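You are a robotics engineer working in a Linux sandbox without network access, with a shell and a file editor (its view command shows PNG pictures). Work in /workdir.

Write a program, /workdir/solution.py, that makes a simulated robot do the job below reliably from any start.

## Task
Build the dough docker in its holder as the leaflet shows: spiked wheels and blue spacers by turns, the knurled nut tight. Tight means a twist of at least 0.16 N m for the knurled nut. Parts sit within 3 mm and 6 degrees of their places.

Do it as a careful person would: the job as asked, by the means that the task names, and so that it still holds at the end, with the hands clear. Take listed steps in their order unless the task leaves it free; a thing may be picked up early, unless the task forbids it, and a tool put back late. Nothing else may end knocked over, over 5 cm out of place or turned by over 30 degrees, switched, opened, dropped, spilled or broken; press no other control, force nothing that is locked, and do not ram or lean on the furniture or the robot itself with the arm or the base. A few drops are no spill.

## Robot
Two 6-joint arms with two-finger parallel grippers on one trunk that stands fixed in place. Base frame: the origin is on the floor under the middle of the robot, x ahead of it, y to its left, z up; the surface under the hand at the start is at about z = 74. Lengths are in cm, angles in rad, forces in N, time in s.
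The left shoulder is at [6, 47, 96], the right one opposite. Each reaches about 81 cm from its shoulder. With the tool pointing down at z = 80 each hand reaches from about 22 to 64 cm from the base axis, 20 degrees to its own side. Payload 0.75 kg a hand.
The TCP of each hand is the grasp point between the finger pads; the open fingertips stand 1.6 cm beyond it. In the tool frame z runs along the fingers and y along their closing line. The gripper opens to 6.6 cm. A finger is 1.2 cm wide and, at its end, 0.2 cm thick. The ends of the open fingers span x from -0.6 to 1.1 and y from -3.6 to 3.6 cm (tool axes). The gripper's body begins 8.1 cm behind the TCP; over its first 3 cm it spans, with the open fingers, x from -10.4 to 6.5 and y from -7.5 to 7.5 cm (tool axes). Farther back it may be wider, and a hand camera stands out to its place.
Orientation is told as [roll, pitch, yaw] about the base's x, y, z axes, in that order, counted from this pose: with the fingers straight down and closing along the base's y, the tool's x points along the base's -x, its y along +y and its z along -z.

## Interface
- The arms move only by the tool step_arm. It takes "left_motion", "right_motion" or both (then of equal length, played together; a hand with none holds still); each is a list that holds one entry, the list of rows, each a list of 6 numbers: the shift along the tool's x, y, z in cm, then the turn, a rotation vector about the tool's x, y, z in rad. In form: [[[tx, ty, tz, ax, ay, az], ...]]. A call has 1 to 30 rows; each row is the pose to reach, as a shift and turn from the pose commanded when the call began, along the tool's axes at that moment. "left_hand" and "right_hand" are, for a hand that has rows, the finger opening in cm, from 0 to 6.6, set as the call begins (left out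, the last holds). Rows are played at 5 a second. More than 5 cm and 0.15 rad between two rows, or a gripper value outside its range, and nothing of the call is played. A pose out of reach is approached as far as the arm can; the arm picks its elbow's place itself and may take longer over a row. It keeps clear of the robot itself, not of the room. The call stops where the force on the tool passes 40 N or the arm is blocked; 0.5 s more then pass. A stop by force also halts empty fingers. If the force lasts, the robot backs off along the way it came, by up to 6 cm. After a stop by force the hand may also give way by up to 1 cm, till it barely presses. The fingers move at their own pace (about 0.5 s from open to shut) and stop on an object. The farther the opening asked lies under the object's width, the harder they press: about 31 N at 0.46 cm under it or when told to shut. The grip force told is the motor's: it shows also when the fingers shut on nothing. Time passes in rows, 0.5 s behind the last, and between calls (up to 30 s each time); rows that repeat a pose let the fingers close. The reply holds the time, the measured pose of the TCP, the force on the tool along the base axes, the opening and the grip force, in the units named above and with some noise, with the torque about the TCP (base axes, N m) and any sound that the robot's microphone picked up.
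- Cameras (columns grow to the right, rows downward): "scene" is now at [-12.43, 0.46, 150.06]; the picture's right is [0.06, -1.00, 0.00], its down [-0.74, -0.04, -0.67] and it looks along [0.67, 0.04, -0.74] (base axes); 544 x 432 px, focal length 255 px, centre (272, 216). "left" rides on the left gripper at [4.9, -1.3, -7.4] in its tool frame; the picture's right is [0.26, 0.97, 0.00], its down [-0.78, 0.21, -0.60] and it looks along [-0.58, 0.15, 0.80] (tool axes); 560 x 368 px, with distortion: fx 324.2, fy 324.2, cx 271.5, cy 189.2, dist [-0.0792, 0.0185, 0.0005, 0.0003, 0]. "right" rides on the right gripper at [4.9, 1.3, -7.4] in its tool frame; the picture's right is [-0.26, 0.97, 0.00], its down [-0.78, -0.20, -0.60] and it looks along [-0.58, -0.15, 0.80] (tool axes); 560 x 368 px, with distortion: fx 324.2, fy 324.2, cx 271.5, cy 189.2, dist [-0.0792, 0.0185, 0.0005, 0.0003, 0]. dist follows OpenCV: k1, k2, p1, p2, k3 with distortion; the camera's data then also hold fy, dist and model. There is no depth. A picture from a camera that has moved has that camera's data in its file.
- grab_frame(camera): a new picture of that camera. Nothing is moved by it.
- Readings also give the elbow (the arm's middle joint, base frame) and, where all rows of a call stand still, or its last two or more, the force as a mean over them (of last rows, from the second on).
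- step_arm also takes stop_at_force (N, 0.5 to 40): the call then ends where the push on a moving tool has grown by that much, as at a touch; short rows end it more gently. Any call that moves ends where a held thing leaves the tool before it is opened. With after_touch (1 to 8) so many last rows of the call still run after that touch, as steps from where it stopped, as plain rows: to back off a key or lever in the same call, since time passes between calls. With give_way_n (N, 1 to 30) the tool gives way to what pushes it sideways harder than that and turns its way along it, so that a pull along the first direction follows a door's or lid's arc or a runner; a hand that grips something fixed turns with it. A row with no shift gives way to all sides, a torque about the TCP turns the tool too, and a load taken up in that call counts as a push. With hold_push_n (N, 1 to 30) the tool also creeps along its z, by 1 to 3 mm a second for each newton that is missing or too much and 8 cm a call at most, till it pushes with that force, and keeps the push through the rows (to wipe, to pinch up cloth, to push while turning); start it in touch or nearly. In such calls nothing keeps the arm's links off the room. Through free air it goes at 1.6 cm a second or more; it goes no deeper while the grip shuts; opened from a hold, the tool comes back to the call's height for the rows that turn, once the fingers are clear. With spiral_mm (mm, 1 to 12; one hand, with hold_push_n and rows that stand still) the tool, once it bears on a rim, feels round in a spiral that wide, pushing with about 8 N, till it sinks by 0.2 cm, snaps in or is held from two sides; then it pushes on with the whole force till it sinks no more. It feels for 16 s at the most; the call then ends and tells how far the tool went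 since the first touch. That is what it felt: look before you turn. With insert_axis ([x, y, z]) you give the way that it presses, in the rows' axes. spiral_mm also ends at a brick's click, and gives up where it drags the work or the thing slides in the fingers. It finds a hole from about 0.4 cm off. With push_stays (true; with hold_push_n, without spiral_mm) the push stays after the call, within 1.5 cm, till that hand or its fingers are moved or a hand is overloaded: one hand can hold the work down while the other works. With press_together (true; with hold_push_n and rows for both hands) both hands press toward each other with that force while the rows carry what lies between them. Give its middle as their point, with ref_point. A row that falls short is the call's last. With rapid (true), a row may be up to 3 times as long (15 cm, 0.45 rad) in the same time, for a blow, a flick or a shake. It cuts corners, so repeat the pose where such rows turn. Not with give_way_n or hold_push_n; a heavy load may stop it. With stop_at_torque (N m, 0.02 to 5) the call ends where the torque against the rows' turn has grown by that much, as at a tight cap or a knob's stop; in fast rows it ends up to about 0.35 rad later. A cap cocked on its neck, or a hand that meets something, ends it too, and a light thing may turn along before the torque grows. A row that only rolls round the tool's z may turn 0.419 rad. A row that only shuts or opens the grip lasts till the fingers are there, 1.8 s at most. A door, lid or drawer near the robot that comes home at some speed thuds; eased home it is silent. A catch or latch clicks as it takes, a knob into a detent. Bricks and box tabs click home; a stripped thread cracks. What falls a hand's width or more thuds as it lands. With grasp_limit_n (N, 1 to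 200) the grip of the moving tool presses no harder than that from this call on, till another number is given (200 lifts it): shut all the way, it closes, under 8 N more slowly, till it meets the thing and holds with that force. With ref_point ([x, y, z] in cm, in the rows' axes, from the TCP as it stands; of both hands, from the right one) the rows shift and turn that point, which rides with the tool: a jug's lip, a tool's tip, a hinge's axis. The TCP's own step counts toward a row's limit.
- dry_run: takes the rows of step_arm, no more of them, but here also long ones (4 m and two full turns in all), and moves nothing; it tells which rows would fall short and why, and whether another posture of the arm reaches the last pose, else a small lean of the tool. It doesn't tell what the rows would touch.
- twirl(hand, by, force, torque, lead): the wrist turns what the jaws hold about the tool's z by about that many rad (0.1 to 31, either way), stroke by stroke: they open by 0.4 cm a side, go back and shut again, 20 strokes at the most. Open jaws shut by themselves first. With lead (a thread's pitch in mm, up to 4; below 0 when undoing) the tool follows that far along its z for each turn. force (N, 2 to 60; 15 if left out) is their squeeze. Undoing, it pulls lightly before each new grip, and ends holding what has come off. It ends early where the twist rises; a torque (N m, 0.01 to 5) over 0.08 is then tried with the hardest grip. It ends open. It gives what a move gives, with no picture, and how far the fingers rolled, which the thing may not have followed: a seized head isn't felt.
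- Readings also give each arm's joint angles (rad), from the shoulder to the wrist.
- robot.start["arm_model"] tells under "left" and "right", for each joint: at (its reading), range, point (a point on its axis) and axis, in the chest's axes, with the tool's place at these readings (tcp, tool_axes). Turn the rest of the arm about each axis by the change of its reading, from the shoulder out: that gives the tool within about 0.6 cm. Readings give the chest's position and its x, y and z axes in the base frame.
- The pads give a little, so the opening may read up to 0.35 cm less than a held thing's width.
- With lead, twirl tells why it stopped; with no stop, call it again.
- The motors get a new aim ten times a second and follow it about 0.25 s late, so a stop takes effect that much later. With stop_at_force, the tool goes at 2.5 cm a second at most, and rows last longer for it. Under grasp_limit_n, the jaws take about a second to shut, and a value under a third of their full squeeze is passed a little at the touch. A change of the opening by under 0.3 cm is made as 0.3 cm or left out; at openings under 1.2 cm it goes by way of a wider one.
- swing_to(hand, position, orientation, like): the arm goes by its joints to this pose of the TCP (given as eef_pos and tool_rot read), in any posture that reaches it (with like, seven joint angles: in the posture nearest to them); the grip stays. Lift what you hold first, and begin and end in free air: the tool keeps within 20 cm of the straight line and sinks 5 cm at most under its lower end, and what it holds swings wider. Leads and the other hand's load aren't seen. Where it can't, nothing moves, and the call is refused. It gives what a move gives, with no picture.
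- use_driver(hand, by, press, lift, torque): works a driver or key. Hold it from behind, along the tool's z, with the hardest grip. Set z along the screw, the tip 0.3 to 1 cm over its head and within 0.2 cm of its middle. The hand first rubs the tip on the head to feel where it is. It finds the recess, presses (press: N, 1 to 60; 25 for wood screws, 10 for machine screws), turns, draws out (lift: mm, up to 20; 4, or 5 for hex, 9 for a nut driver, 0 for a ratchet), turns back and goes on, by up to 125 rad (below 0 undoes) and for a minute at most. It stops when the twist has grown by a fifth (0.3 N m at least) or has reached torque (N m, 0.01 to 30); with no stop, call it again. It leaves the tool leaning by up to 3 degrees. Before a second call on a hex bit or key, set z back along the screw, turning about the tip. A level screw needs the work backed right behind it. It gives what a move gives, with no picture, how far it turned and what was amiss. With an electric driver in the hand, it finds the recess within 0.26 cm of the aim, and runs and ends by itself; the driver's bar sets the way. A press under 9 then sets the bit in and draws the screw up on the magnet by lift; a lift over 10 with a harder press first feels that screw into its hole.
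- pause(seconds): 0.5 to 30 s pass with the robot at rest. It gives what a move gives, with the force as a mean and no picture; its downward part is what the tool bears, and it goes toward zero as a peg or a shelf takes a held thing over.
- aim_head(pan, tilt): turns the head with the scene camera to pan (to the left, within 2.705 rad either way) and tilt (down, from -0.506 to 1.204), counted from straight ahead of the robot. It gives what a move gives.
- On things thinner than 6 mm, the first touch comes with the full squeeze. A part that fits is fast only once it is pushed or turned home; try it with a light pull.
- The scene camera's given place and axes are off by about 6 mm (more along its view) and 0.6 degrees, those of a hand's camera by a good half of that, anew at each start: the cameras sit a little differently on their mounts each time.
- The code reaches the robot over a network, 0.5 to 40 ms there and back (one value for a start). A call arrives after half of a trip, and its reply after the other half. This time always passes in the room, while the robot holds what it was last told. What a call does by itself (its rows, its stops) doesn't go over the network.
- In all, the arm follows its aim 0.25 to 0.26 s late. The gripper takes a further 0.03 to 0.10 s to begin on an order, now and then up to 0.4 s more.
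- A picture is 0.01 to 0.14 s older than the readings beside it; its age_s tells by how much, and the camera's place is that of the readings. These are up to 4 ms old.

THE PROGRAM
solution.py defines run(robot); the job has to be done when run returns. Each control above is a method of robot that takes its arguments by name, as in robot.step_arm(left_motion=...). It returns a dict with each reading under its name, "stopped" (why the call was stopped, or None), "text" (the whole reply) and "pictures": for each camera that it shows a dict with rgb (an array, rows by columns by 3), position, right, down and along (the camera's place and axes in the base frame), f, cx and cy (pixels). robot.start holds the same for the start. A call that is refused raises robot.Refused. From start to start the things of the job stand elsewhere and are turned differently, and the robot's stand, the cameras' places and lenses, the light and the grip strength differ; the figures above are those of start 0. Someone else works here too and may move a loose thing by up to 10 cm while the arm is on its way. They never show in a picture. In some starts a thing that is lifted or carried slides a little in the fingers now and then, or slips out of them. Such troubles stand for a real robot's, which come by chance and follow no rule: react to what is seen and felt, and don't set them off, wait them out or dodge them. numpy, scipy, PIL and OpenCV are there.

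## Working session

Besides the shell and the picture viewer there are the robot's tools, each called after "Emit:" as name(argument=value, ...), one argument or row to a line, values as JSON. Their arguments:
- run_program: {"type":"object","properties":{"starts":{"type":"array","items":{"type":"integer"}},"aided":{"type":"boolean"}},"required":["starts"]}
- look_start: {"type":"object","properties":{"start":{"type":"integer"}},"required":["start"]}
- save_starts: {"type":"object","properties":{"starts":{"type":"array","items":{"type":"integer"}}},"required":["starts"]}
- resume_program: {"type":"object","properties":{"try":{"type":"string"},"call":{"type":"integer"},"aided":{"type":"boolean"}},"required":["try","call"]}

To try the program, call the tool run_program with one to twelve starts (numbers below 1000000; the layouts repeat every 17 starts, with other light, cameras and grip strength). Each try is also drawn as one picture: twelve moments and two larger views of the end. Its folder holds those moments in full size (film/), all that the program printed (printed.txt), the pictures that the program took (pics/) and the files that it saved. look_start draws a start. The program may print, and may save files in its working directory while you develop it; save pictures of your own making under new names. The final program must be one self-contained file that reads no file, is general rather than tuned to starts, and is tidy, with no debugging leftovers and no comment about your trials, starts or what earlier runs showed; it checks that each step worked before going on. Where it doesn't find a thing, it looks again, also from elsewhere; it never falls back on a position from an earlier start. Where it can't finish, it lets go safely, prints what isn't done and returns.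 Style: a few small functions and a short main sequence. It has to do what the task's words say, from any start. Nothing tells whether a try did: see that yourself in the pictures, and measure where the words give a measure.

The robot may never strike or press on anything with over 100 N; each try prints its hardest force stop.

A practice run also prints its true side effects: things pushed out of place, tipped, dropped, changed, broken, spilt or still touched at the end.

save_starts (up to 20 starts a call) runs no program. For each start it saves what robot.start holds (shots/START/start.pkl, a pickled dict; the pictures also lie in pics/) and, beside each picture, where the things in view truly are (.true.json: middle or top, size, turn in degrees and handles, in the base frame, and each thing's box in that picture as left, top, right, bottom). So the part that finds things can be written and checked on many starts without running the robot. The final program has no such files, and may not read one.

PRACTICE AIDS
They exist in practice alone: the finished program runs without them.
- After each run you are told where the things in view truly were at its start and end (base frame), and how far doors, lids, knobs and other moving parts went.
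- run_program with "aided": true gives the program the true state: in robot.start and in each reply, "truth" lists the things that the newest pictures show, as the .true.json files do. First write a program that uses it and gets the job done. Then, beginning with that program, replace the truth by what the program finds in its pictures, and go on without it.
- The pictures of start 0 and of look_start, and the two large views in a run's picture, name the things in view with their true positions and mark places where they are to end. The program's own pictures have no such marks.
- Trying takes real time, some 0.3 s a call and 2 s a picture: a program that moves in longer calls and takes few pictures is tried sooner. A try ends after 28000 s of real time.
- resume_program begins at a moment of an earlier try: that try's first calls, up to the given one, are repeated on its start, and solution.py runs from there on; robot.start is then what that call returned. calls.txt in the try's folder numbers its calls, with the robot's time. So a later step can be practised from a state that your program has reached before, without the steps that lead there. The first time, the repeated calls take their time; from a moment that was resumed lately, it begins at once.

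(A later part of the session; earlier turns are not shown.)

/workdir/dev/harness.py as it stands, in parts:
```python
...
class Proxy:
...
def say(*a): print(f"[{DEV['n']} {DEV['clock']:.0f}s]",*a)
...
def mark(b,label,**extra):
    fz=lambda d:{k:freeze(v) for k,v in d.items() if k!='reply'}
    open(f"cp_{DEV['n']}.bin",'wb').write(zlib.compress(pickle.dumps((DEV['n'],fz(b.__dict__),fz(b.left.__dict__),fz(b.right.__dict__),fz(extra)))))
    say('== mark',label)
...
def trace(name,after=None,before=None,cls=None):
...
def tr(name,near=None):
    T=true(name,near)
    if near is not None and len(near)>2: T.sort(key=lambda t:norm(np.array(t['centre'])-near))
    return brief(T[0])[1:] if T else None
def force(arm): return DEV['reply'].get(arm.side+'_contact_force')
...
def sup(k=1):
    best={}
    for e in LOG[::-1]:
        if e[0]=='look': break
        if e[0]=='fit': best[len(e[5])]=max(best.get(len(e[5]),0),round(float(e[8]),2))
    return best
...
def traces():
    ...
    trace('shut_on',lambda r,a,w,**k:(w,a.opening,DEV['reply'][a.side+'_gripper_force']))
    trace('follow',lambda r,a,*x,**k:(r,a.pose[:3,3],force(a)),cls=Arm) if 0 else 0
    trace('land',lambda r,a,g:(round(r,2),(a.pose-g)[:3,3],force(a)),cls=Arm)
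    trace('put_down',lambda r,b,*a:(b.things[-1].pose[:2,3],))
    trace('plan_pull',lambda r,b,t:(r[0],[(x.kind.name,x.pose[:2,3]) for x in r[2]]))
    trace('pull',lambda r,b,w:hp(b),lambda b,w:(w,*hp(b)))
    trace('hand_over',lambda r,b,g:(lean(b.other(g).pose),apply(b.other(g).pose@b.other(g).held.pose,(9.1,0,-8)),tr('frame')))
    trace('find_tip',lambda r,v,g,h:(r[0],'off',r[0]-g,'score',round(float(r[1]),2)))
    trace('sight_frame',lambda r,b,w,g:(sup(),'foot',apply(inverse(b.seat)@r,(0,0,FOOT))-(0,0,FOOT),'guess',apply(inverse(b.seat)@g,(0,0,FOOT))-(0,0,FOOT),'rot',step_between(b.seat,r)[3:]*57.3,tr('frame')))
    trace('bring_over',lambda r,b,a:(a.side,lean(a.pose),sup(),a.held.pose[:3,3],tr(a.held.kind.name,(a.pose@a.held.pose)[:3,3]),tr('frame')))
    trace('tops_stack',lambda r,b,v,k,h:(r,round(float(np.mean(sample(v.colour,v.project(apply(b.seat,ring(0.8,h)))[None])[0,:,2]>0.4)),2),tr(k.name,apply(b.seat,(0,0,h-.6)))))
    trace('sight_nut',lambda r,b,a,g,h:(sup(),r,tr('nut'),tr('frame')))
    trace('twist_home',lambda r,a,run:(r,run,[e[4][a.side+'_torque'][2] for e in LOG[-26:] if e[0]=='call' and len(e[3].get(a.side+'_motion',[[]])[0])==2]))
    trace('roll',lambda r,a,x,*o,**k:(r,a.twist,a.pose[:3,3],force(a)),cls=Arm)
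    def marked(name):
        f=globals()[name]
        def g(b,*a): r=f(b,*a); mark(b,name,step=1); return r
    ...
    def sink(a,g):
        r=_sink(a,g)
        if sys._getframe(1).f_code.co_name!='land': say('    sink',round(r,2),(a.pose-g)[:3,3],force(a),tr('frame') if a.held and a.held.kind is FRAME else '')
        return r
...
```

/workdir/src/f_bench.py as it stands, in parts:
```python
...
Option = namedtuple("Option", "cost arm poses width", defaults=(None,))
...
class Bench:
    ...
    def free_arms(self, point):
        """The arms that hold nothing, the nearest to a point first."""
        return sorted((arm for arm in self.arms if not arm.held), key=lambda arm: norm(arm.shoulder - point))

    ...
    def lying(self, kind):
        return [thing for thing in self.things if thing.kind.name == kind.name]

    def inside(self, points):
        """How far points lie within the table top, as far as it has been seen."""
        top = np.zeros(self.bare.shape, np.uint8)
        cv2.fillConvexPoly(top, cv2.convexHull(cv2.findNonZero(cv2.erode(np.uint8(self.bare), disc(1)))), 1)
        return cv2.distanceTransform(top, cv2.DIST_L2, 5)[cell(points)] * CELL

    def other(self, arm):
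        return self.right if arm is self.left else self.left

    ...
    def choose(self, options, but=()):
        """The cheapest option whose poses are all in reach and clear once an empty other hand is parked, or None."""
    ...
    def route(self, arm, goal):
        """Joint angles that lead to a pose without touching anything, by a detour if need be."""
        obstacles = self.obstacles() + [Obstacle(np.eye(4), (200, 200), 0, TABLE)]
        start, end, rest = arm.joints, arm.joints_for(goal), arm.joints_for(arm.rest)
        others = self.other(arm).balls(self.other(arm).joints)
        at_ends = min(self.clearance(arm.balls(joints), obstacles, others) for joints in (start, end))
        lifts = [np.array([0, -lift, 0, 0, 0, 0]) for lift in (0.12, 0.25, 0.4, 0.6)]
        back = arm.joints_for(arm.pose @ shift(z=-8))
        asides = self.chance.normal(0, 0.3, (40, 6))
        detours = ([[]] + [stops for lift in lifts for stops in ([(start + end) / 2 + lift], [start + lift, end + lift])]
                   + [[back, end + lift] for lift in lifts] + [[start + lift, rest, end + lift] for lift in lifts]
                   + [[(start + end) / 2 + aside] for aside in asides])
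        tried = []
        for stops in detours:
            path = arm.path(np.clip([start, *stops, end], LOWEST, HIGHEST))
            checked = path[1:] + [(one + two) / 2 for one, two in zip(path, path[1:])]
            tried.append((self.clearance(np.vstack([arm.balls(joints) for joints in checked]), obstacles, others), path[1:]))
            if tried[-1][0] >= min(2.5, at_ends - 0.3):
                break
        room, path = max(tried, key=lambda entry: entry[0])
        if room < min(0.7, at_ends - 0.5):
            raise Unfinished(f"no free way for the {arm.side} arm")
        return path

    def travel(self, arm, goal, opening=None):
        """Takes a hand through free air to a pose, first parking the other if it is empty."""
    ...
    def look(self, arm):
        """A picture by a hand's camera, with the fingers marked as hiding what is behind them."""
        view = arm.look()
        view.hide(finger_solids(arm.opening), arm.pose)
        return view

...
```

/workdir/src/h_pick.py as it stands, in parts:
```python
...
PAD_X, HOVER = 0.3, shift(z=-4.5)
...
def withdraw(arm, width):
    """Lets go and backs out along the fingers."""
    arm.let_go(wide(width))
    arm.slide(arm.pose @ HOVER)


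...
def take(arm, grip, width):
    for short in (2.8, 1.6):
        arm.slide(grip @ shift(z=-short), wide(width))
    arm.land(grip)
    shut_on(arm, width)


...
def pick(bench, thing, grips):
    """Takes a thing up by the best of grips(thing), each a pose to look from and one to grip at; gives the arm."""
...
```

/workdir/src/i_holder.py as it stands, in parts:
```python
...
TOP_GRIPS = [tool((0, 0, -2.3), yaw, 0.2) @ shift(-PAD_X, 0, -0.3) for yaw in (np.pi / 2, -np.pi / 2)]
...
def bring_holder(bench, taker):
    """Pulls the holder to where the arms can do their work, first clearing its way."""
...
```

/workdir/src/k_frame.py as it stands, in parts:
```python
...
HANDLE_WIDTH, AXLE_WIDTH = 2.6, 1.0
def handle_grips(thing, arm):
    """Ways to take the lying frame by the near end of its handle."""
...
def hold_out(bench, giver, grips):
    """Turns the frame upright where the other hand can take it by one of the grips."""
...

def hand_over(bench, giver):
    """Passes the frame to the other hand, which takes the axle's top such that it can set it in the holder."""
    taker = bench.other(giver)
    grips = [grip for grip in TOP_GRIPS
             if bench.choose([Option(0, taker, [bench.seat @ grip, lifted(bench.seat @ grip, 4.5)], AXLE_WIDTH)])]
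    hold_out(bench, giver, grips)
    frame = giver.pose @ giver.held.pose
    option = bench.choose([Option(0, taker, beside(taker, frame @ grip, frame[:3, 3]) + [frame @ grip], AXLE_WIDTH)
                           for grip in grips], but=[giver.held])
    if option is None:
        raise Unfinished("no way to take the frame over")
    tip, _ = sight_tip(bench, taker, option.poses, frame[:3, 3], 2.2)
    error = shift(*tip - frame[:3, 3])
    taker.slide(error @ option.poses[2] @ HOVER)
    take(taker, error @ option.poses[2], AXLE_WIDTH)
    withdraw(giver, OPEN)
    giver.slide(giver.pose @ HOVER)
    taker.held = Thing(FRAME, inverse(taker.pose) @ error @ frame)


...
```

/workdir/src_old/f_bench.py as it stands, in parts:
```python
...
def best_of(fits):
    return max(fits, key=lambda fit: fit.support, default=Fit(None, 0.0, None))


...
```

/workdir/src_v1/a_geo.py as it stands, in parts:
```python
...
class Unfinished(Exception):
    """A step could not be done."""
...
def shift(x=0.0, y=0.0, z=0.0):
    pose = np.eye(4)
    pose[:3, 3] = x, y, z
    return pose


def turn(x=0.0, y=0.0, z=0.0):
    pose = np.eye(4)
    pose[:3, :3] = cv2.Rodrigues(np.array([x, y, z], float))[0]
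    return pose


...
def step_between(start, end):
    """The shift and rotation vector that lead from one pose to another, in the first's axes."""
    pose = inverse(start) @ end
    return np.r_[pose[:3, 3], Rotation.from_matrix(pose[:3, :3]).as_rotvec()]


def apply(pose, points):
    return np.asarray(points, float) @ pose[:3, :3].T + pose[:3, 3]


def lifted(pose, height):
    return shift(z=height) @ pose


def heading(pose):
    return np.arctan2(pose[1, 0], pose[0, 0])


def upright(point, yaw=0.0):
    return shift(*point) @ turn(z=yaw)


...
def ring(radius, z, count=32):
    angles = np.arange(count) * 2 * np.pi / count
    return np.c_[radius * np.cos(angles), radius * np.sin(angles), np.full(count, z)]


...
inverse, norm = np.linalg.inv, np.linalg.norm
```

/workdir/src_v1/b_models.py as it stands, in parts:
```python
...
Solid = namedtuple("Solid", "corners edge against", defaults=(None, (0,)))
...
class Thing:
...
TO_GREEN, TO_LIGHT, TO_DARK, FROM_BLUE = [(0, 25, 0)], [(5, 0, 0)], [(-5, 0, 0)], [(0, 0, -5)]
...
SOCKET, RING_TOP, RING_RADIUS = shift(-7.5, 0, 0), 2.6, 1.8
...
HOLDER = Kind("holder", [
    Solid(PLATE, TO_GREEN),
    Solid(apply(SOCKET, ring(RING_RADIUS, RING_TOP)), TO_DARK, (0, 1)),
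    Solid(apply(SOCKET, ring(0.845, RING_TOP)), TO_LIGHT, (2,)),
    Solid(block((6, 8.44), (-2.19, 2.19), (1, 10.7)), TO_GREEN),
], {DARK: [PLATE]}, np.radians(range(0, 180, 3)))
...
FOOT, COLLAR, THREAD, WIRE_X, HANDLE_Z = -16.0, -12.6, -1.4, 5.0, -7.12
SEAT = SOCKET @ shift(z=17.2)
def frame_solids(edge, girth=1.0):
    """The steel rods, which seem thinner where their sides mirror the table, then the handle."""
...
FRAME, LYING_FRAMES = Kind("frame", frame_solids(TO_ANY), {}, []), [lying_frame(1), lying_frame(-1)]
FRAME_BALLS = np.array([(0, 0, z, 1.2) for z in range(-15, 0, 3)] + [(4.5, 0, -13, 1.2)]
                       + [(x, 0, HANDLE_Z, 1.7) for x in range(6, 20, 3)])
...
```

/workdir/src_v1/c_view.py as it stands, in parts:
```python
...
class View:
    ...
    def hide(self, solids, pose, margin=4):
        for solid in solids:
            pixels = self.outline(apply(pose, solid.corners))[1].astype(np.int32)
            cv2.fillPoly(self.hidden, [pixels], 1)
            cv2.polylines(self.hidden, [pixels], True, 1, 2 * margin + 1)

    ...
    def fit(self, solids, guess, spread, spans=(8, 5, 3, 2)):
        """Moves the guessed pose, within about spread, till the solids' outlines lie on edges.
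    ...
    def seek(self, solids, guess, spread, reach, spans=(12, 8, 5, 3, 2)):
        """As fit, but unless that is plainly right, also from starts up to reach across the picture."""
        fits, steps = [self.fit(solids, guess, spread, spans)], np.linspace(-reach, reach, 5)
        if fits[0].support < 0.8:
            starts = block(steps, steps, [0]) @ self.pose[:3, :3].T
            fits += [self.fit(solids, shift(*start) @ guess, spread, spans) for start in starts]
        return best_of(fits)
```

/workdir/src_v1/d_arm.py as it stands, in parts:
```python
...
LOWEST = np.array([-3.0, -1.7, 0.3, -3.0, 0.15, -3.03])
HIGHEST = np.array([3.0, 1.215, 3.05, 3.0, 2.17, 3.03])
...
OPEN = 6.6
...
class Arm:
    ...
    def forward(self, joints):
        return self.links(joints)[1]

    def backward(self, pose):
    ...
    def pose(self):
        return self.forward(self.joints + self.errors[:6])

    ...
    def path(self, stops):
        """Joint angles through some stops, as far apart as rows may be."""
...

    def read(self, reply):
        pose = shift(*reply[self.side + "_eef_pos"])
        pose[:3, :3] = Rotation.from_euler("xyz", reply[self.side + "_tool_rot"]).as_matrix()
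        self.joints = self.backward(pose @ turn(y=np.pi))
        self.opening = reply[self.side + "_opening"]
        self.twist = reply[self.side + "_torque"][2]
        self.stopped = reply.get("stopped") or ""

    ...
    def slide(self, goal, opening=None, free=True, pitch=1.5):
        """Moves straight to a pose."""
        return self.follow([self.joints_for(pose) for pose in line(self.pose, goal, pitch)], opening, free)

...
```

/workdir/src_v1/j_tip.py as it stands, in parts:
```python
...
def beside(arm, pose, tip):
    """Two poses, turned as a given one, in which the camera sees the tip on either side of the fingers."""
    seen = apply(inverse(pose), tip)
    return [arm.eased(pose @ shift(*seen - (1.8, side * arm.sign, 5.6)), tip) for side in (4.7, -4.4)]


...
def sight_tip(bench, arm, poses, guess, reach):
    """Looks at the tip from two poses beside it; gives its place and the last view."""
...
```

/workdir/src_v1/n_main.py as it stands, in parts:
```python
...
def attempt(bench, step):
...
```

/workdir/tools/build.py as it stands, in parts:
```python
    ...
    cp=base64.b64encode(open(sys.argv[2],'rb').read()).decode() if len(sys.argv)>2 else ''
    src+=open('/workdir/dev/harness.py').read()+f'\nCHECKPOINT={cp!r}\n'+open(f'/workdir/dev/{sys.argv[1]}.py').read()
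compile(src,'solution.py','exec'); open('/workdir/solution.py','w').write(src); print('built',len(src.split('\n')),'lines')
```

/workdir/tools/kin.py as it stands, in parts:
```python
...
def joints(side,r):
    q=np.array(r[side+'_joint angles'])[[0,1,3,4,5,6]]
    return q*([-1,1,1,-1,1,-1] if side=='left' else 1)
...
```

View /workdir/v/a.png

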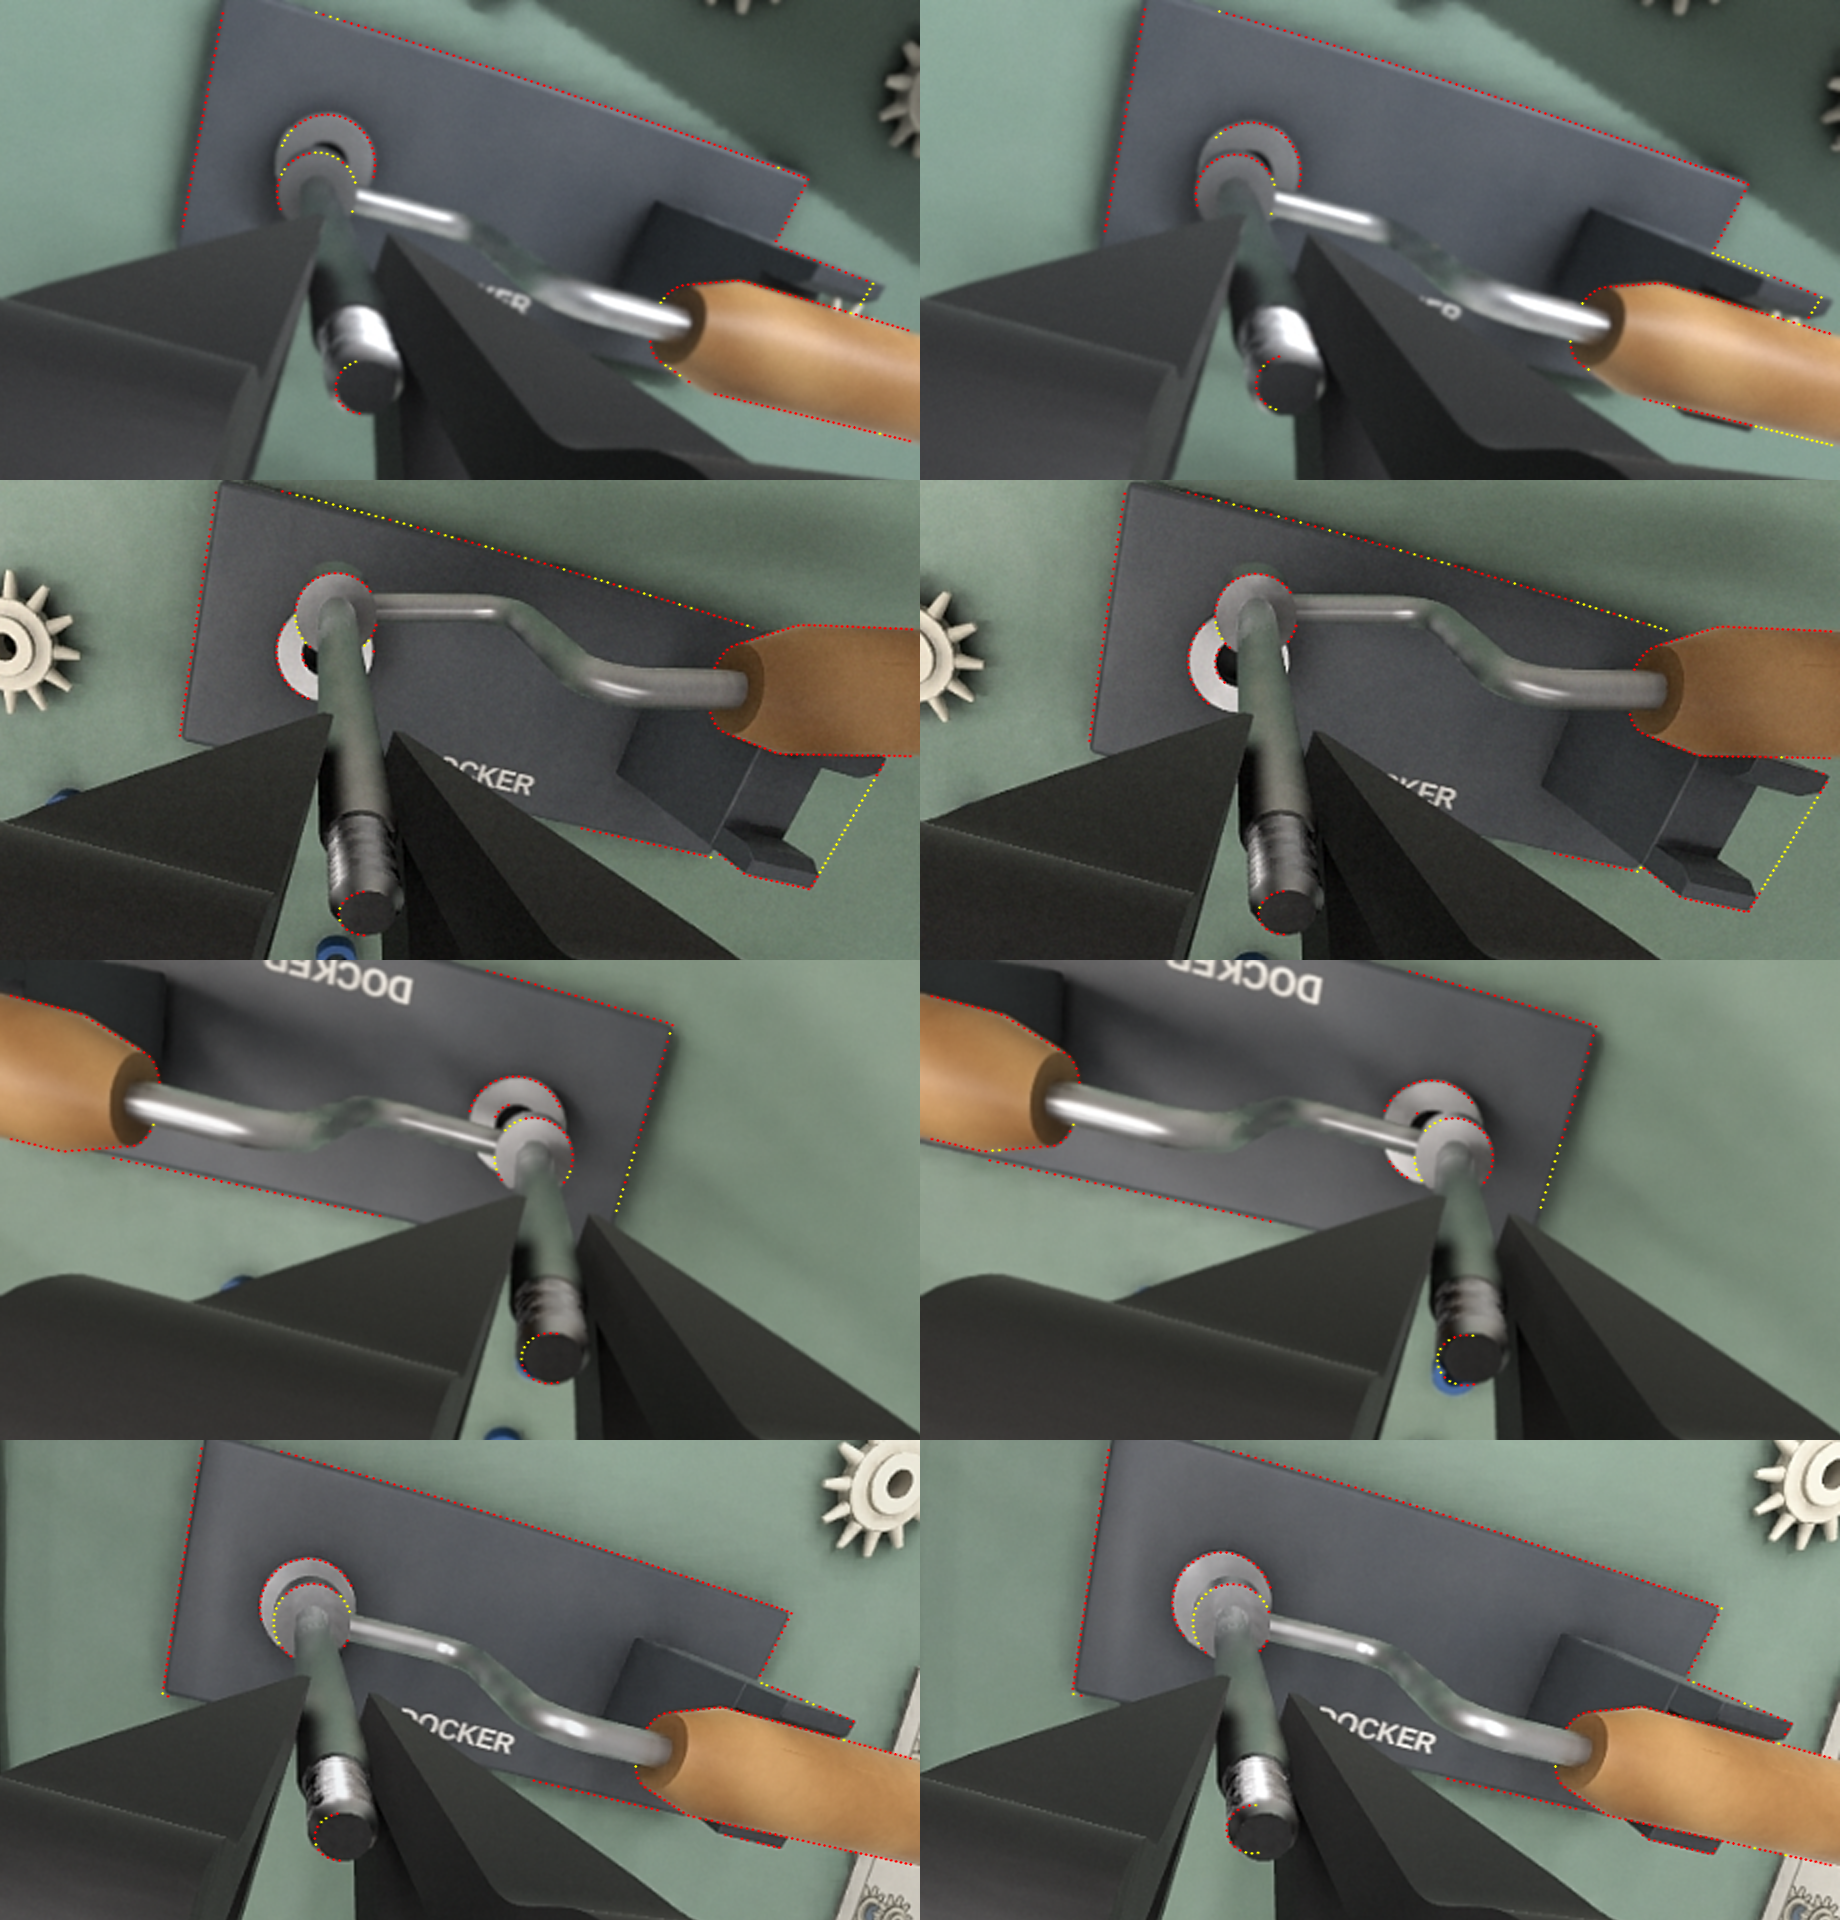

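```bash
cd /workdir && python3 - <<'E'
def sub(f,a,b):
    s=open('src/'+f).read(); assert s.count(a)==1,(f,a,s.count(a)); open('src/'+f,'w').write(s.replace(a,b))
s=open('src/k_frame.py').read()
i=s.index('def hand_over'); 
s=s[:i]+'''def top_grips(bench, arm):
    """The grips on the axle's top by which an arm can set the frame in the holder."""
    return [grip for grip in TOP_GRIPS
            if bench.choose([Option(0, arm, [bench.seat @ grip, lifted(bench.seat @ grip, 4.5)], AXLE_WIDTH)])]


def take_top(bench, arm, frame, but):
    """Takes the upright frame by the top of its axle."""
    option = bench.choose([Option(0, arm, beside(arm, frame @ grip, frame[:3, 3]) + [frame @ grip], AXLE_WIDTH)
                           for grip in top_grips(bench, arm)], but)
    if option is None:
        raise Unfinished("no way to take the frame by its axle")
    tip, _ = sight_tip(bench, arm, option.poses, frame[:3, 3], 2.2)
    error = shift(*tip - frame[:3, 3])
    arm.slide(error @ option.poses[2] @ HOVER)
    take(arm, error @ option.poses[2], AXLE_WIDTH)
    arm.held = Thing(FRAME, inverse(arm.pose) @ error @ frame)


def hand_over(bench, giver):
    taker = bench.other(giver)
    hold_out(bench, giver, top_grips(bench, taker))
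    take_top(bench, taker, giver.pose @ giver.held.pose, [giver.held])
    withdraw(giver, OPEN)
    giver.slide(giver.pose @ HOVER)


def sight_frame(bench, arm, guess):
    """The poses of the frame and of its seat, from one picture by the hand that is over the axle."""
    view, pads = bench.look(arm), shift(z=-2.3)
    frame = best_of(view.fit(FRAME_FROM_ABOVE, guess @ pads @ turn(x=tilt) @ turn(z=yaw) @ inverse(pads),
                             [0.12, 0.25, 0.4, 0.05, 0.02, 0.1], (12, 8, 5, 3, 2))
                    for tilt in (0, -0.08, 0.08, -0.16, 0.16) for yaw in (0, -0.15, 0.15, -0.3, 0.3))
    view.hide(FRAME.solids, frame.pose, 2)
    holder = view.seek(HOLDER.solids, bench.holder.pose, [0.5] * 3 + [0.01, 0.01, 0.02], 0.8)
    if frame.support < 0.55 or holder.support < 0.6:
        raise Unfinished("the frame is not to be seen over the holder")
    socket = apply(holder.pose @ SOCKET, (0, 0, RING_TOP))
    return frame.pose, upright(socket, heading(holder.pose)) @ shift(z=-RING_TOP) @ inverse(SOCKET) @ SEAT


def misfit(frame, seat):
    """How far the frame's foot is beside and over its place, and by how much the frame is turned."""
    step = step_between(seat @ shift(z=FOOT), frame @ shift(z=FOOT))
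    return norm(step[:2]), step[2], norm(step[3:])


def insert(bench, arm):
    """Steers the frame's foot over the socket and lowers it, till the camera shows it inside."""
    def at(height):
        return lifted(seat, height) @ inverse(arm.held.pose)

    seat = bench.seat
    bench.travel(arm, at(4.5))
    for _ in range(40):
        frame, seat = sight_frame(bench, arm, arm.pose @ arm.held.pose)
        arm.held.pose = inverse(arm.pose) @ frame
        aside, high, turned = misfit(frame, seat)
        if aside < 0.3 and high < 0.8:
            return
        if aside > 0.5 or turned > 0.04:
            arm.slide(at(3.5), free=high > 1.8)
        elif aside > 0.1 or not 1.6 < high < 2.4:
            arm.slide(at(2), free=high > 1.8)
        elif arm.sink(at(0.7)) < 0.45:
            arm.sink(at(0.1))
    arm.slide(at(4.5))
    raise Unfinished("the frame's foot did not go into the socket")


def set_frame(bench):
    holding = next((arm for arm in bench.arms if arm.held), None)
    if holding:
        giver = holding if holding.opening > 1.5 * AXLE_WIDTH else bench.other(holding)
    elif bench.lying(FRAME):
        giver = bench.free_arms(bench.lying(FRAME)[0].pose[:3, 3])[0]
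    else:
        raise Unfinished("the frame is not to be seen")
    taker = bench.other(giver)
    bring_holder(bench, taker)
    if not holding:
        pick(bench, next(iter(bench.lying(FRAME)), None), lambda thing: handle_grips(thing, giver))
    if giver.held:
        hand_over(bench, giver)
    insert(bench, taker)
    withdraw(taker, AXLE_WIDTH)
    aside, high, _ = misfit(*sight_frame(bench, taker, bench.seat))
    if aside > 0.3 or high > 0.8:
        raise Unfinished("the frame does not sit in the holder")
    bench.built.append(FRAME)
'''
open('src/k_frame.py','w').write(s)
sub('b_models.py',"""FRAME_BALLS =""","""FRAME_FROM_ABOVE = [*frame_solids(None)[3:5], frame_solids(None)[1], Solid(ring(1.1, COLLAR), TO_DARK + TO_GREEN),
                    *frame_solids(None)[5:], Solid(ring(0.29, 0), TO_LIGHT + TO_GREEN, (0, 6))]
FRAME_BALLS =""")
sub('d_arm.py',"""    def read(self, reply):""","""    def steadied(self, joints):
        \"\"\"Like the given joint angles, but such that a frame that hangs from the fingers stays upright.\"\"\"
        if not (self.held and self.opening < 1.5 and self.held.kind is FRAME):
            return joints
        frame = self.forward(joints) @ self.held.pose
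        steady = self.backward(upright(frame[:3, 3], heading(frame)) @ inverse(self.held.pose))
        return np.clip(np.r_[steady[:5], joints[5]], LOWEST, HIGHEST)

    def read(self, reply):""")
sub('f_bench.py',"""            checked = path[1:] +""","""            path = arm.path([start, *map(arm.steadied, path[1:-1]), path[-1]])
            checked = path[1:] +""")
s=open('dev/harness.py').read()
i=s.index("    trace('sight_frame'"); j=s.index('\n',i)
s=s[:i]+"    trace('sight_frame',lambda r,b,w,g:(sup(),step_between(r[1]@shift(z=FOOT),r[0]@shift(z=FOOT))*(1,1,1,57.3,57.3,57.3),'lean',round(float(np.arccos(-(inverse(w.pose)@r[0])[2,2])),2),'seat',r[1][:3,3],tr('frame'),force(w)))"+s[j:]
open('dev/harness.py','w').write(s)
s=open('src/k_frame.py').read()
E
grep -n "steadied" -r src | head; cat > dev/f3.py <<'E'
def experiment(b):
    DEV['limit']=2; arm=b.left
    for k in range(4):
        insert(b,arm); say('== in'); arm.slide(lifted(arm.pose,3),free=False)
    attempt(b,set_frame); mark(b,'frame in',step=2)
E
python3 tools/build.py f3 runs/032_start2/cp_49.bin
```

```text
src/f_bench.py:144:            path = arm.path([start, *map(arm.steadied, path[1:-1]), path[-1]])
src/d_arm.py:99:    def steadied(self, joints):
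built 1676 lines
```

Emit:
resume_program(
  try="032_start2",
  call=49,
  aided=true,
)

```text
start 2: the program ran to its end; ended at 225 s after 138 calls; force stops 0; side effects: none; picture: runs/033_start2/film.png
truly, at the start (base frame, cm): docker holder middle [38.0, 1.0, 79.4], turned -90.0 degrees; docker frame middle [38.9, -25.7, 75.3], turned -72.0 degrees; spiked wheel middle [22.1, 18.2, 74.7], turned -170.0 degrees; spiked wheel middle [22.9, 39.4, 74.7], turned 151.0 degrees; spiked wheel middle [35.4, 20.7, 74.7], turned 63.0 degrees; spiked wheel middle [53.1, 35.1, 74.7], turned -101.0 degrees; spiked wheel middle [48.3, 15.5, 74.7], turned -60.0 degrees; leaflet middle [66.0, 4.4, 87.3], turned -98.0 degrees
truly, at the end (base frame, cm): docker holder middle [38.0, 1.0, 79.4], turned -90.0 degrees; docker frame middle [38.0, -0.5, 83.2], turned -90.0 degrees; spiked wheel middle [22.1, 18.2, 74.7], turned -170.0 degrees; spiked wheel middle [22.9, 39.4, 74.7], turned 151.0 degrees; wheel spacer middle [26.4, 10.2, 74.5], turned -72.0 degrees; spiked wheel middle [35.4, 20.7, 74.7], turned 63.0 degrees; wheel spacer middle [24.6, -0.4, 74.5], turned 15.0 degrees; spiked wheel middle [53.1, 35.1, 74.7], turned -101.0 degrees; wheel spacer middle [23.5, 4.6, 74.5], turned -17.0 degrees; knurled nut middle [18.8, -4.6, 74.7], turned -10.0 degrees; leaflet middle [66.0, 4.4, 87.3], turned -98.0 degrees
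.4], -90.0, 0)
[158 199s]   sight_frame {4: 0.85, 8: 0.78} [ 0.02 -0.06  0.07 -0.17 -0.27  0.08] lean 0.21 seat [38.91  8.92 91.18] ([38.0, -0.4, 83.4], -90.0, 0) None
[158 199s] == in
[161 201s]   sight_frame {4: 0.78, 8: 0.84} [ 0.01  0.38  3.86  0.45  0.33 -0.62] lean 0.19 seat [38.94  8.93 91.21] ([38.2, -0.5, 87.2], -91.0, 1) None
[163 203s]   sight_frame {4: 0.74, 8: 0.88} [ 0.37  0.33  2.76  0.59 -0.57 -0.34] lean 0.2 seat [38.95  8.93 91.17] ([38.2, -0.7, 86.2], -90.0, 1) None
[165 205s]   sight_frame {4: 0.81, 8: 0.82} [ 0.05  0.    2.05 -0.19 -0.17  0.24] lean 0.2 seat [38.89  8.93 91.12] ([38.1, -0.5, 85.4], -90.0, 0) None
[166 206s]     sink 0.03 [0.   0.01 0.03] [0.3, -0.4, -0.8] ([38.0, -0.4, 84.0], -90.0, 0)
[167 207s]     sink 0.06 [-0.    0.    0.06] [-0.2, -0.6, -0.7] ([38.0, -0.4, 83.4], -90.0, 0)
[168 207s]   sight_frame {4: 0.87, 8: 0.79} [-0.06 -0.03  0.18 -0.2   0.32 -0.24] lean 0.19 seat [38.87  8.92 91.13] ([38.0, -0.4, 83.4], -90.0, 0) None
[168 207s] == in
[169 209s] == mark bring_holder
[171 210s]   sight_frame {4: 0.81, 8: 0.88} [-0.29  0.7   3.88  0.    0.91 -1.05] lean 0.18 seat [38.68  8.95 91.26] ([38.4, -0.3, 87.2], -90.0, 1) None
[173 212s]   sight_frame {4: 0.81, 8: 0.81} [ 0.16 -0.01  3.73  0.3  -0.33  0.27] lean 0.18 seat [38.9   8.98 91.11] ([38.0, -0.6, 87.0], -90.0, 0) None
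[175 214s]   sight_frame {4: 0.82, 8: 0.81} [ 0.26  0.1   2.3   1.02 -0.7  -0.03] lean 0.17 seat [38.9   8.95 91.09] ([38.0, -0.5, 85.8], -90.0, 1) None
[177 215s]   sight_frame {4: 0.84, 8: 0.88} [-0.28 -0.36  1.83 -1.29  0.53  0.43] lean 0.18 seat [38.92  8.98 91.11] ([37.9, -0.2, 85.0], -90.0, 1) None
[179 217s]   sight_frame {4: 0.75, 8: 0.8} [ 0.02  0.19  1.8   0.   -0.16 -0.07] lean 0.18 seat [38.87  8.93 91.13] ([38.2, -0.4, 85.1], -90.0, 0) None
[181 219s]   sight_frame {4: 0.82, 8: 0.81} [ 0.02 -0.01  2.08 -0.22 -0.21 -0.02] lean 0.19 seat [38.88  8.95 91.09] ([38.0, -0.4, 85.3], -90.0, 0) None
[182 220s]     sink 0.41 [-0.03 -0.1   0.41] [0.5, -0.7, -0.5] ([37.9, -0.6, 84.3], -90.0, 0)
[183 221s]     sink 0.45 [-0.02 -0.04  0.45] [0.1, -0.5, -0.6] ([38.0, -0.5, 83.8], -90.0, 0)
[184 221s]   sight_frame {4: 0.86, 8: 0.77} [ 0.05  0.03  0.46  0.29 -0.01  0.13] lean 0.19 seat [38.89  8.94 91.16] ([38.0, -0.5, 83.8], -90.0, 0) None
[187 225s]   sight_frame {4: 0.92, 8: 0.86} [-0.01  0.02 -0.17  0.04  0.39 -0.13] lean 0.2 seat [38.93  8.96 91.17] ([38.0, -0.5, 83.2], -90.0, 0) None
[187 225s] == mark frame in
[187 225s] end; real 320 cpu 42
```

```bash
cd /workdir && cut -c1-200 runs/033_start2/printed.txt | head -90
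```

```text
[53 112s]   sight_frame {4: 0.79, 8: 0.83} [-0.5   0.64  3.9  -0.04  1.83 -0.12] lean 0.19 seat [38.92  8.98 91.12] ([38.6, -0.2, 86.8], -90.0, 2) None
[55 114s]   sight_frame {4: 0.76, 8: 0.87} [-0.16  0.05  3.42 -0.3   0.01  0.38] lean 0.2 seat [38.91  8.96 91.07] ([38.1, -0.3, 86.6], -90.0, 0) None
[57 116s]   sight_frame {4: 0.81, 8: 0.81} [ 0.15  0.    2.38  0.36 -0.56 -0.08] lean 0.19 seat [38.9   8.92 91.11] ([37.9, -0.6, 85.7], -90.0, 1) None
[59 117s]   sight_frame {4: 0.87, 8: 0.85} [-0.27 -0.29  1.71 -0.39  0.57  0.12] lean 0.19 seat [38.9   8.93 91.13] ([37.8, -0.3, 84.8], -90.0, 1) None
[61 119s]   sight_frame {4: 0.84, 8: 0.81} [ 0.09  0.05  1.88  0.03  0.02 -0.04] lean 0.19 seat [38.89  8.96 91.08] ([38.0, -0.5, 85.1], -90.0, 0) None
[63 120s]   sight_frame {4: 0.82, 8: 0.84} [0.07 0.01 1.83 0.03 0.09 0.  ] lean 0.19 seat [38.89  8.97 91.15] ([38.0, -0.5, 85.1], -90.0, 0) None
[64 122s]     sink 0.64 [ 0.21 -0.35  0.64] [-0.4, -0.3, 4.6] ([38.1, -0.8, 84.7], -91.0, 0)
[65 122s]   sight_frame {4: 0.76, 8: 0.84} [ 0.34  0.19  1.37 -0.05 -0.23 -0.56] lean 0.21 seat [38.91  8.92 91.1 ] ([38.1, -0.8, 84.7], -91.0, 0) None
[67 124s]   sight_frame {4: 0.8, 8: 0.8} [ 0.02  0.08  1.72 -0.18  0.11  0.  ] lean 0.21 seat [38.92  8.94 91.13] ([38.1, -0.5, 85.0], -90.0, 0) None
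[68 126s]     sink 0.62 [ 0.29 -0.25  0.62] [0.5, -0.6, 5.0] ([38.2, -0.7, 84.7], -91.0, 0)
[69 126s]   sight_frame {4: 0.74, 8: 0.81} [ 0.33  0.35  1.33  0.24 -0.08 -0.75] lean 0.22 seat [38.89  8.92 91.13] ([38.2, -0.7, 84.7], -91.0, 0) None
[71 128s]   sight_frame {4: 0.83, 8: 0.83} [-0.09 -0.01  1.79 -0.46  0.09 -0.21] lean 0.22 seat [38.89  8.94 91.1 ] ([38.0, -0.4, 85.0], -90.0, 1) None
[72 129s]     sink 0.68 [ 0.35 -0.22  0.68] [0.5, 0.6, 4.4] ([38.2, -0.7, 84.7], -91.0, 0)
[73 129s]   sight_frame {4: 0.81, 8: 0.84} [ 0.33  0.44  1.36  0.41 -0.37 -0.91] lean 0.23 seat [38.9   8.94 91.14] ([38.2, -0.7, 84.7], -91.0, 0) None
[75 131s]   sight_frame {4: 0.81, 8: 0.86} [-0.08 -0.    3.28 -0.15 -0.18 -0.16] lean 0.23 seat [38.93  8.92 91.14] ([38.0, -0.4, 86.5], -90.0, 0) None
[77 133s]   sight_frame {4: 0.78, 8: 0.84} [ 0.31  0.27  2.41  0.6  -0.33 -0.29] lean 0.23 seat [38.93  8.95 91.15] ([38.2, -0.7, 85.7], -90.0, 1) None
[79 134s]   sight_frame {4: 0.87, 8: 0.79} [ 0.11  0.    2.02  0.06 -0.16  0.17] lean 0.23 seat [38.89  8.92 91.09] ([38.0, -0.5, 85.3], -90.0, 0) None
[81 136s]   sight_frame {4: 0.84, 8: 0.8} [-0.04  0.01  1.94 -0.3  -0.04  0.16] lean 0.23 seat [38.88  8.95 91.09] ([38.1, -0.4, 85.2], -90.0, 0) None
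[82 137s]     sink 0.03 [ 0.01 -0.04  0.03] [0.3, -0.3, -1.1] ([38.0, -0.5, 84.0], -90.0, 0)
[83 138s]     sink 0.02 [-0.01 -0.06  0.02] [0.1, 0.1, 0.1] ([38.0, -0.5, 83.4], -90.0, 0)
[84 138s]   sight_frame {4: 0.88, 8: 0.79} [ 0.11 -0.03  0.1  -0.29 -0.44 -0.11] lean 0.23 seat [38.86  8.9  91.15] ([38.0, -0.5, 83.4], -90.0, 0) None
[84 138s] == in
[87 141s]   sight_frame {4: 0.78, 8: 0.84} [ 0.18  0.55  3.9   0.59 -0.03 -0.97] lean 0.21 seat [38.71  8.97 91.01] ([38.2, -0.6, 87.1], -90.0, 1) None
[89 143s]   sight_frame {4: 0.82, 8: 0.83} [ 0.04  0.16  3.6   0.41 -0.    0.64] lean 0.21 seat [38.94  8.97 91.23] ([38.2, -0.5, 87.0], -89.0, 0) None
[91 144s]   sight_frame {4: 0.81, 8: 0.8} [ 0.2   0.07  2.65  0.28 -0.44  0.05] lean 0.21 seat [38.89  8.91 91.12] ([38.0, -0.6, 85.9], -90.0, 1) None
[93 146s]   sight_frame {4: 0.82, 8: 0.8} [ 0.08 -0.07  2.01 -0.05 -0.2   0.13] lean 0.21 seat [38.87  8.93 91.12] ([38.0, -0.5, 85.3], -90.0, 0) None
[95 148s]   sight_frame {4: 0.84, 8: 0.85} [-0.22 -0.27  1.69 -0.5   0.47 -0.49] lean 0.21 seat [38.89  8.93 91.1 ] ([37.7, -0.3, 84.8], -91.0, 1) None
[97 149s]   sight_frame {4: 0.83, 8: 0.81} [-0.05  0.03  1.72  0.1  -0.06  0.06] lean 0.21 seat [38.89  8.89 91.1 ] ([38.0, -0.4, 85.0], -90.0, 1) None
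[98 151s]     sink 0.63 [ 0.17 -0.24  0.63] [0.1, -0.1, 5.0] ([38.1, -0.7, 84.6], -91.0, 0)
[99 151s]   sight_frame {4: 0.82, 8: 0.82} [ 0.3   0.13  1.37 -0.19 -0.15 -0.36] lean 0.22 seat [38.91  8.91 91.11] ([38.1, -0.7, 84.6], -91.0, 0) None
[101 152s]   sight_frame {4: 0.85, 8: 0.86} [ 0.02  0.13  1.7  -0.03  0.   -0.08] lean 0.22 seat [38.92  8.96 91.15] ([38.1, -0.4, 85.0], -90.0, 0) None
[103 154s]   sight_frame {4: 0.84, 8: 0.82} [-0.05  0.12  1.86 -0.05 -0.05  0.42] lean 0.22 seat [38.92  8.93 91.14] ([38.2, -0.4, 85.1], -90.0, 0) None
[105 155s]   sight_frame {4: 0.81, 8: 0.86} [ 0.05  0.17  1.87  0.08 -0.21  0.35] lean 0.22 seat [38.92  8.94 91.14] ([38.2, -0.5, 85.2], -90.0, 0) None
[107 156s]   sight_frame {4: 0.8, 8: 0.83} [-0.07  0.08  1.9  -0.01  0.1  -0.14] lean 0.22 seat [38.89  8.93 91.14] ([38.1, -0.4, 85.1], -90.0, 1) None
[109 158s]   sight_frame {4: 0.85, 8: 0.81} [-0.01  0.    1.98 -0.04 -0.08 -0.17] lean 0.22 seat [38.87  8.9  91.11] ([38.0, -0.4, 85.2], -90.0, 0) None
[110 159s]     sink 0.66 [ 0.1  -0.08  0.66] [-0.2, 0.0, 2.7] ([38.1, -0.6, 84.7], -90.0, 0)
[111 159s]   sight_frame {4: 0.89, 8: 0.78} [ 0.26  0.2   1.37  0.57 -0.57 -0.07] lean 0.22 seat [38.91  8.92 91.09] ([38.1, -0.6, 84.7], -90.0, 0) None
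[113 161s]   sight_frame {4: 0.89, 8: 0.83} [-0.29 -0.19  1.86 -0.31  0.12  0.33] lean 0.22 seat [38.88  8.91 91.09] ([37.9, -0.2, 85.0], -90.0, 1) None
[115 162s]   sight_frame {4: 0.82, 8: 0.83} [-0.22 -0.13  2.22 -0.33  0.24  0.23] lean 0.22 seat [38.86  8.93 91.07] ([37.9, -0.3, 85.4], -90.0, 1) None
[117 164s]   sight_frame {4: 0.82, 8: 0.81} [ 0.31  0.23  2.05  0.63 -0.48  0.22] lean 0.22 seat [38.9   8.94 91.14] ([38.2, -0.7, 85.4], -90.0, 1) None
[119 165s]   sight_frame {4: 0.89, 8: 0.8} [-0.03 -0.05  2.05  0.02  0.16 -0.43] lean 0.22 seat [38.86  8.92 91.08] ([37.9, -0.4, 85.2], -90.0, 1) None
[120 167s]     sink 0.2 [ 0.  -0.1  0.2] [0.5, -1.6, -0.9] ([38.0, -0.6, 84.1], -90.0, 0)
[121 168s]     sink 0.16 [ 0.01 -0.13  0.16] [0.1, -0.4, -1.3] ([38.0, -0.6, 83.4], -90.0, 1)
[122 168s]   sight_frame {4: 0.85, 8: 0.81} [ 0.12 -0.07  0.18 -0.26 -0.    0.1 ] lean 0.22 seat [38.87  8.91 91.13] ([38.0, -0.6, 83.4], -90.0, 1) None
[122 168s] == in
[125 170s]   sight_frame {4: 0.81, 8: 0.8} [0.05 0.52 3.79 1.01 0.46 0.06] lean 0.2 seat [38.96  8.94 91.23] ([38.4, -0.5, 87.2], -90.0, 1) None
[127 172s]   sight_frame {4: 0.79, 8: 0.84} [ 0.13  0.42  4.05 -0.31 -0.25 -0.92] lean 0.21 seat [38.71  8.99 91.04] ([38.2, -0.5, 87.3], -90.0, 0) None
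[129 174s]   sight_frame {4: 0.83, 8: 0.79} [-0.01 -0.03  2.43 -0.1  -0.4   0.54] lean 0.21 seat [38.87  8.94 91.08] ([38.1, -0.4, 85.7], -89.0, 0) None
[131 175s]   sight_frame {4: 0.82, 8: 0.82} [ 0.28  0.18  1.99  1.17 -0.65  0.09] lean 0.19 seat [38.88  8.94 91.09] ([38.1, -0.5, 85.5], -90.0, 1) None
[133 177s]   sight_frame {4: 0.84, 8: 0.92} [-0.75 -0.62  1.64 -1.08  1.51 -0.12] lean 0.2 seat [38.88  8.95 91.09] ([37.5, 0.1, 84.6], -90.0, 2) None
[135 178s]   sight_frame {4: 0.79, 8: 0.84} [-0.07 -0.17  2.99 -0.57  0.28 -0.14] lean 0.21 seat [38.9   8.96 91.08] ([37.9, -0.4, 86.2], -90.0, 1) None
[137 180s]   sight_frame {4: 0.78, 8: 0.81} [ 0.24  0.26  2.2   0.52 -0.08 -0.16] lean 0.2 seat [38.91  8.94 91.11] ([38.2, -0.7, 85.4], -90.0, 0) None
[139 182s]   sight_frame {4: 0.82, 8: 0.8} [ 0.02 -0.16  1.68 -0.68 -0.23  0.12] lean 0.21 seat [38.89  8.97 91.11] ([38.0, -0.4, 85.0], -90.0, 0) None
[141 184s]   sight_frame {4: 0.79, 8: 0.81} [-0.15  0.03  1.82  0.03  0.23  0.25] lean 0.21 seat [38.89  8.96 91.11] ([38.1, -0.3, 85.0], -90.0, 1) None
[143 186s]   sight_frame {4: 0.82, 8: 0.81} [-0.12  0.02  1.87 -0.02  0.17  0.16] lean 0.21 seat [38.89  8.96 91.11] ([38.0, -0.4, 85.1], -90.0, 1) None
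[145 187s]   sight_frame {4: 0.82, 8: 0.81} [-0.04 -0.21  1.94 -0.36  0.05 -0.01] lean 0.21 seat [38.88  8.93 91.12] ([37.8, -0.5, 85.1], -90.0, 0) None
[147 189s]   sight_frame {4: 0.83, 8: 0.8} [ 0.03  0.07  1.98  0.13  0.06 -0.11] lean 0.21 seat [38.88  8.94 91.1 ] ([38.0, -0.5, 85.2], -90.0, 0) None
[148 190s]     sink 0.69 [ 0.15 -0.21  0.69] [-0.2, 1.0, 5.0] ([38.1, -0.7, 84.7], -90.0, 1)
[149 190s]   sight_frame {4: 0.84, 8: 0.84} [ 0.44  0.32  1.17  1.13 -0.6  -0.29] lean 0.2 seat [38.9   8.94 91.13] ([38.1, -0.7, 84.7], -90.0, 1) None
[151 192s]   sight_frame {4: 0.77, 8: 0.87} [-0.24 -0.16  3.51 -0.7   0.52  0.03] lean 0.21 seat [38.9   8.96 91.09] ([38.0, -0.3, 86.7], -90.0, 1) None
[153 194s]   sight_frame {4: 0.76, 8: 0.84} [ 0.16  0.23  2.39  0.25 -0.48 -0.23] lean 0.2 seat [38.89  8.94 91.14] ([38.2, -0.5, 85.7], -90.0, 1) None
[155 196s]   sight_frame {4: 0.82, 8: 0.8} [-0.08  0.05  2.02  0.14  0.08  0.26] lean 0.21 seat [38.91  8.96 91.08] ([38.1, -0.4, 85.2], -90.0, 0) None
[156 198s]     sink 0.04 [ 0.02 -0.01  0.04] [0.2, -0.3, -1.0] ([38.0, -0.4, 83.9], -90.0, 0)
[157 199s]     sink 0.13 [-0.   -0.03  0.13] [1.3, -0.9, -1.3] ([38.0, -0.4, 83.4], -90.0, 0)
[158 199s]   sight_frame {4: 0.85, 8: 0.78} [ 0.02 -0.06  0.07 -0.17 -0.27  0.08] lean 0.21 seat [38.91  8.92 91.18] ([38.0, -0.4, 83.4], -90.0, 0) None
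[158 199s] == in
[161 201s]   sight_frame {4: 0.78, 8: 0.84} [ 0.01  0.38  3.86  0.45  0.33 -0.62] lean 0.19 seat [38.94  8.93 91.21] ([38.2, -0.5, 87.2], -91.0, 1) None
[163 203s]   sight_frame {4: 0.74, 8: 0.88} [ 0.37  0.33  2.76  0.59 -0.57 -0.34] lean 0.2 seat [38.95  8.93 91.17] ([38.2, -0.7, 86.2], -90.0, 1) None
[165 205s]   sight_frame {4: 0.81, 8: 0.82} [ 0.05  0.    2.05 -0.19 -0.17  0.24] lean 0.2 seat [38.89  8.93 91.12] ([38.1, -0.5, 85.4], -90.0, 0) None
[166 206s]     sink 0.03 [0.   0.01 0.03] [0.3, -0.4, -0.8] ([38.0, -0.4, 84.0], -90.0, 0)
[167 207s]     sink 0.06 [-0.    0.    0.06] [-0.2, -0.6, -0.7] ([38.0, -0.4, 83.4], -90.0, 0)
[168 207s]   sight_frame {4: 0.87, 8: 0.79} [-0.06 -0.03  0.18 -0.2   0.32 -0.24] lean 0.19 seat [38.87  8.92 91.13] ([38.0, -0.4, 83.4], -90.0, 0) None
[168 207s] == in
[169 209s] == mark bring_holder
[171 210s]   sight_frame {4: 0.81, 8: 0.88} [-0.29  0.7   3.88  0.    0.91 -1.05] lean 0.18 seat [38.68  8.95 91.26] ([38.4, -0.3, 87.2], -90.0, 1) None
[173 212s]   sight_frame {4: 0.81, 8: 0.81} [ 0.16 -0.01  3.73  0.3  -0.33  0.27] lean 0.18 seat [38.9   8.98 91.11] ([38.0, -0.6, 87.0], -90.0, 0) None
[175 214s]   sight_frame {4: 0.82, 8: 0.81} [ 0.26  0.1   2.3   1.02 -0.7  -0.03] lean 0.17 seat [38.9   8.95 91.09] ([38.0, -0.5, 85.8], -90.0, 1) None
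[177 215s]   sight_frame {4: 0.84, 8: 0.88} [-0.28 -0.36  1.83 -1.29  0.53  0.43] lean 0.18 seat [38.92  8.98 91.11] ([37.9, -0.2, 85.0], -90.0, 1) None
[179 217s]   sight_frame {4: 0.75, 8: 0.8} [ 0.02  0.19  1.8   0.   -0.16 -0.07] lean 0.18 seat [38.87  8.93 91.13] ([38.2, -0.4, 85.1], -90.0, 0) None
[181 219s]   sight_frame {4: 0.82, 8: 0.81} [ 0.02 -0.01  2.08 -0.22 -0.21 -0.02] lean 0.19 seat [38.88  8.95 91.09] ([38.0, -0.4, 85.3], -90.0, 0) None
[182 220s]     sink 0.41 [-0.03 -0.1   0.41] [0.5, -0.7, -0.5] ([37.9, -0.6, 84.3], -90.0, 0)
[183 221s]     sink 0.45 [-0.02 -0.04  0.45] [0.1, -0.5, -0.6] ([38.0, -0.5, 83.8], -90.0, 0)
[184 221s]   sight_frame {4: 0.86, 8: 0.77} [ 0.05  0.03  0.46  0.29 -0.01  0.13] lean 0.19 seat [38.89  8.94 91.16] ([38.0, -0.5, 83.8], -90.0, 0) None
[187 225s]   sight_frame {4: 0.92, 8: 0.86} [-0.01  0.02 -0.17  0.04  0.39 -0.13] lean 0.2 seat [38.93  8.96 91.17] ([38.0, -0.5, 83.2], -90.0, 0) None
[187 225s] == mark frame in
[187 225s] end; real 320 cpu 42
```

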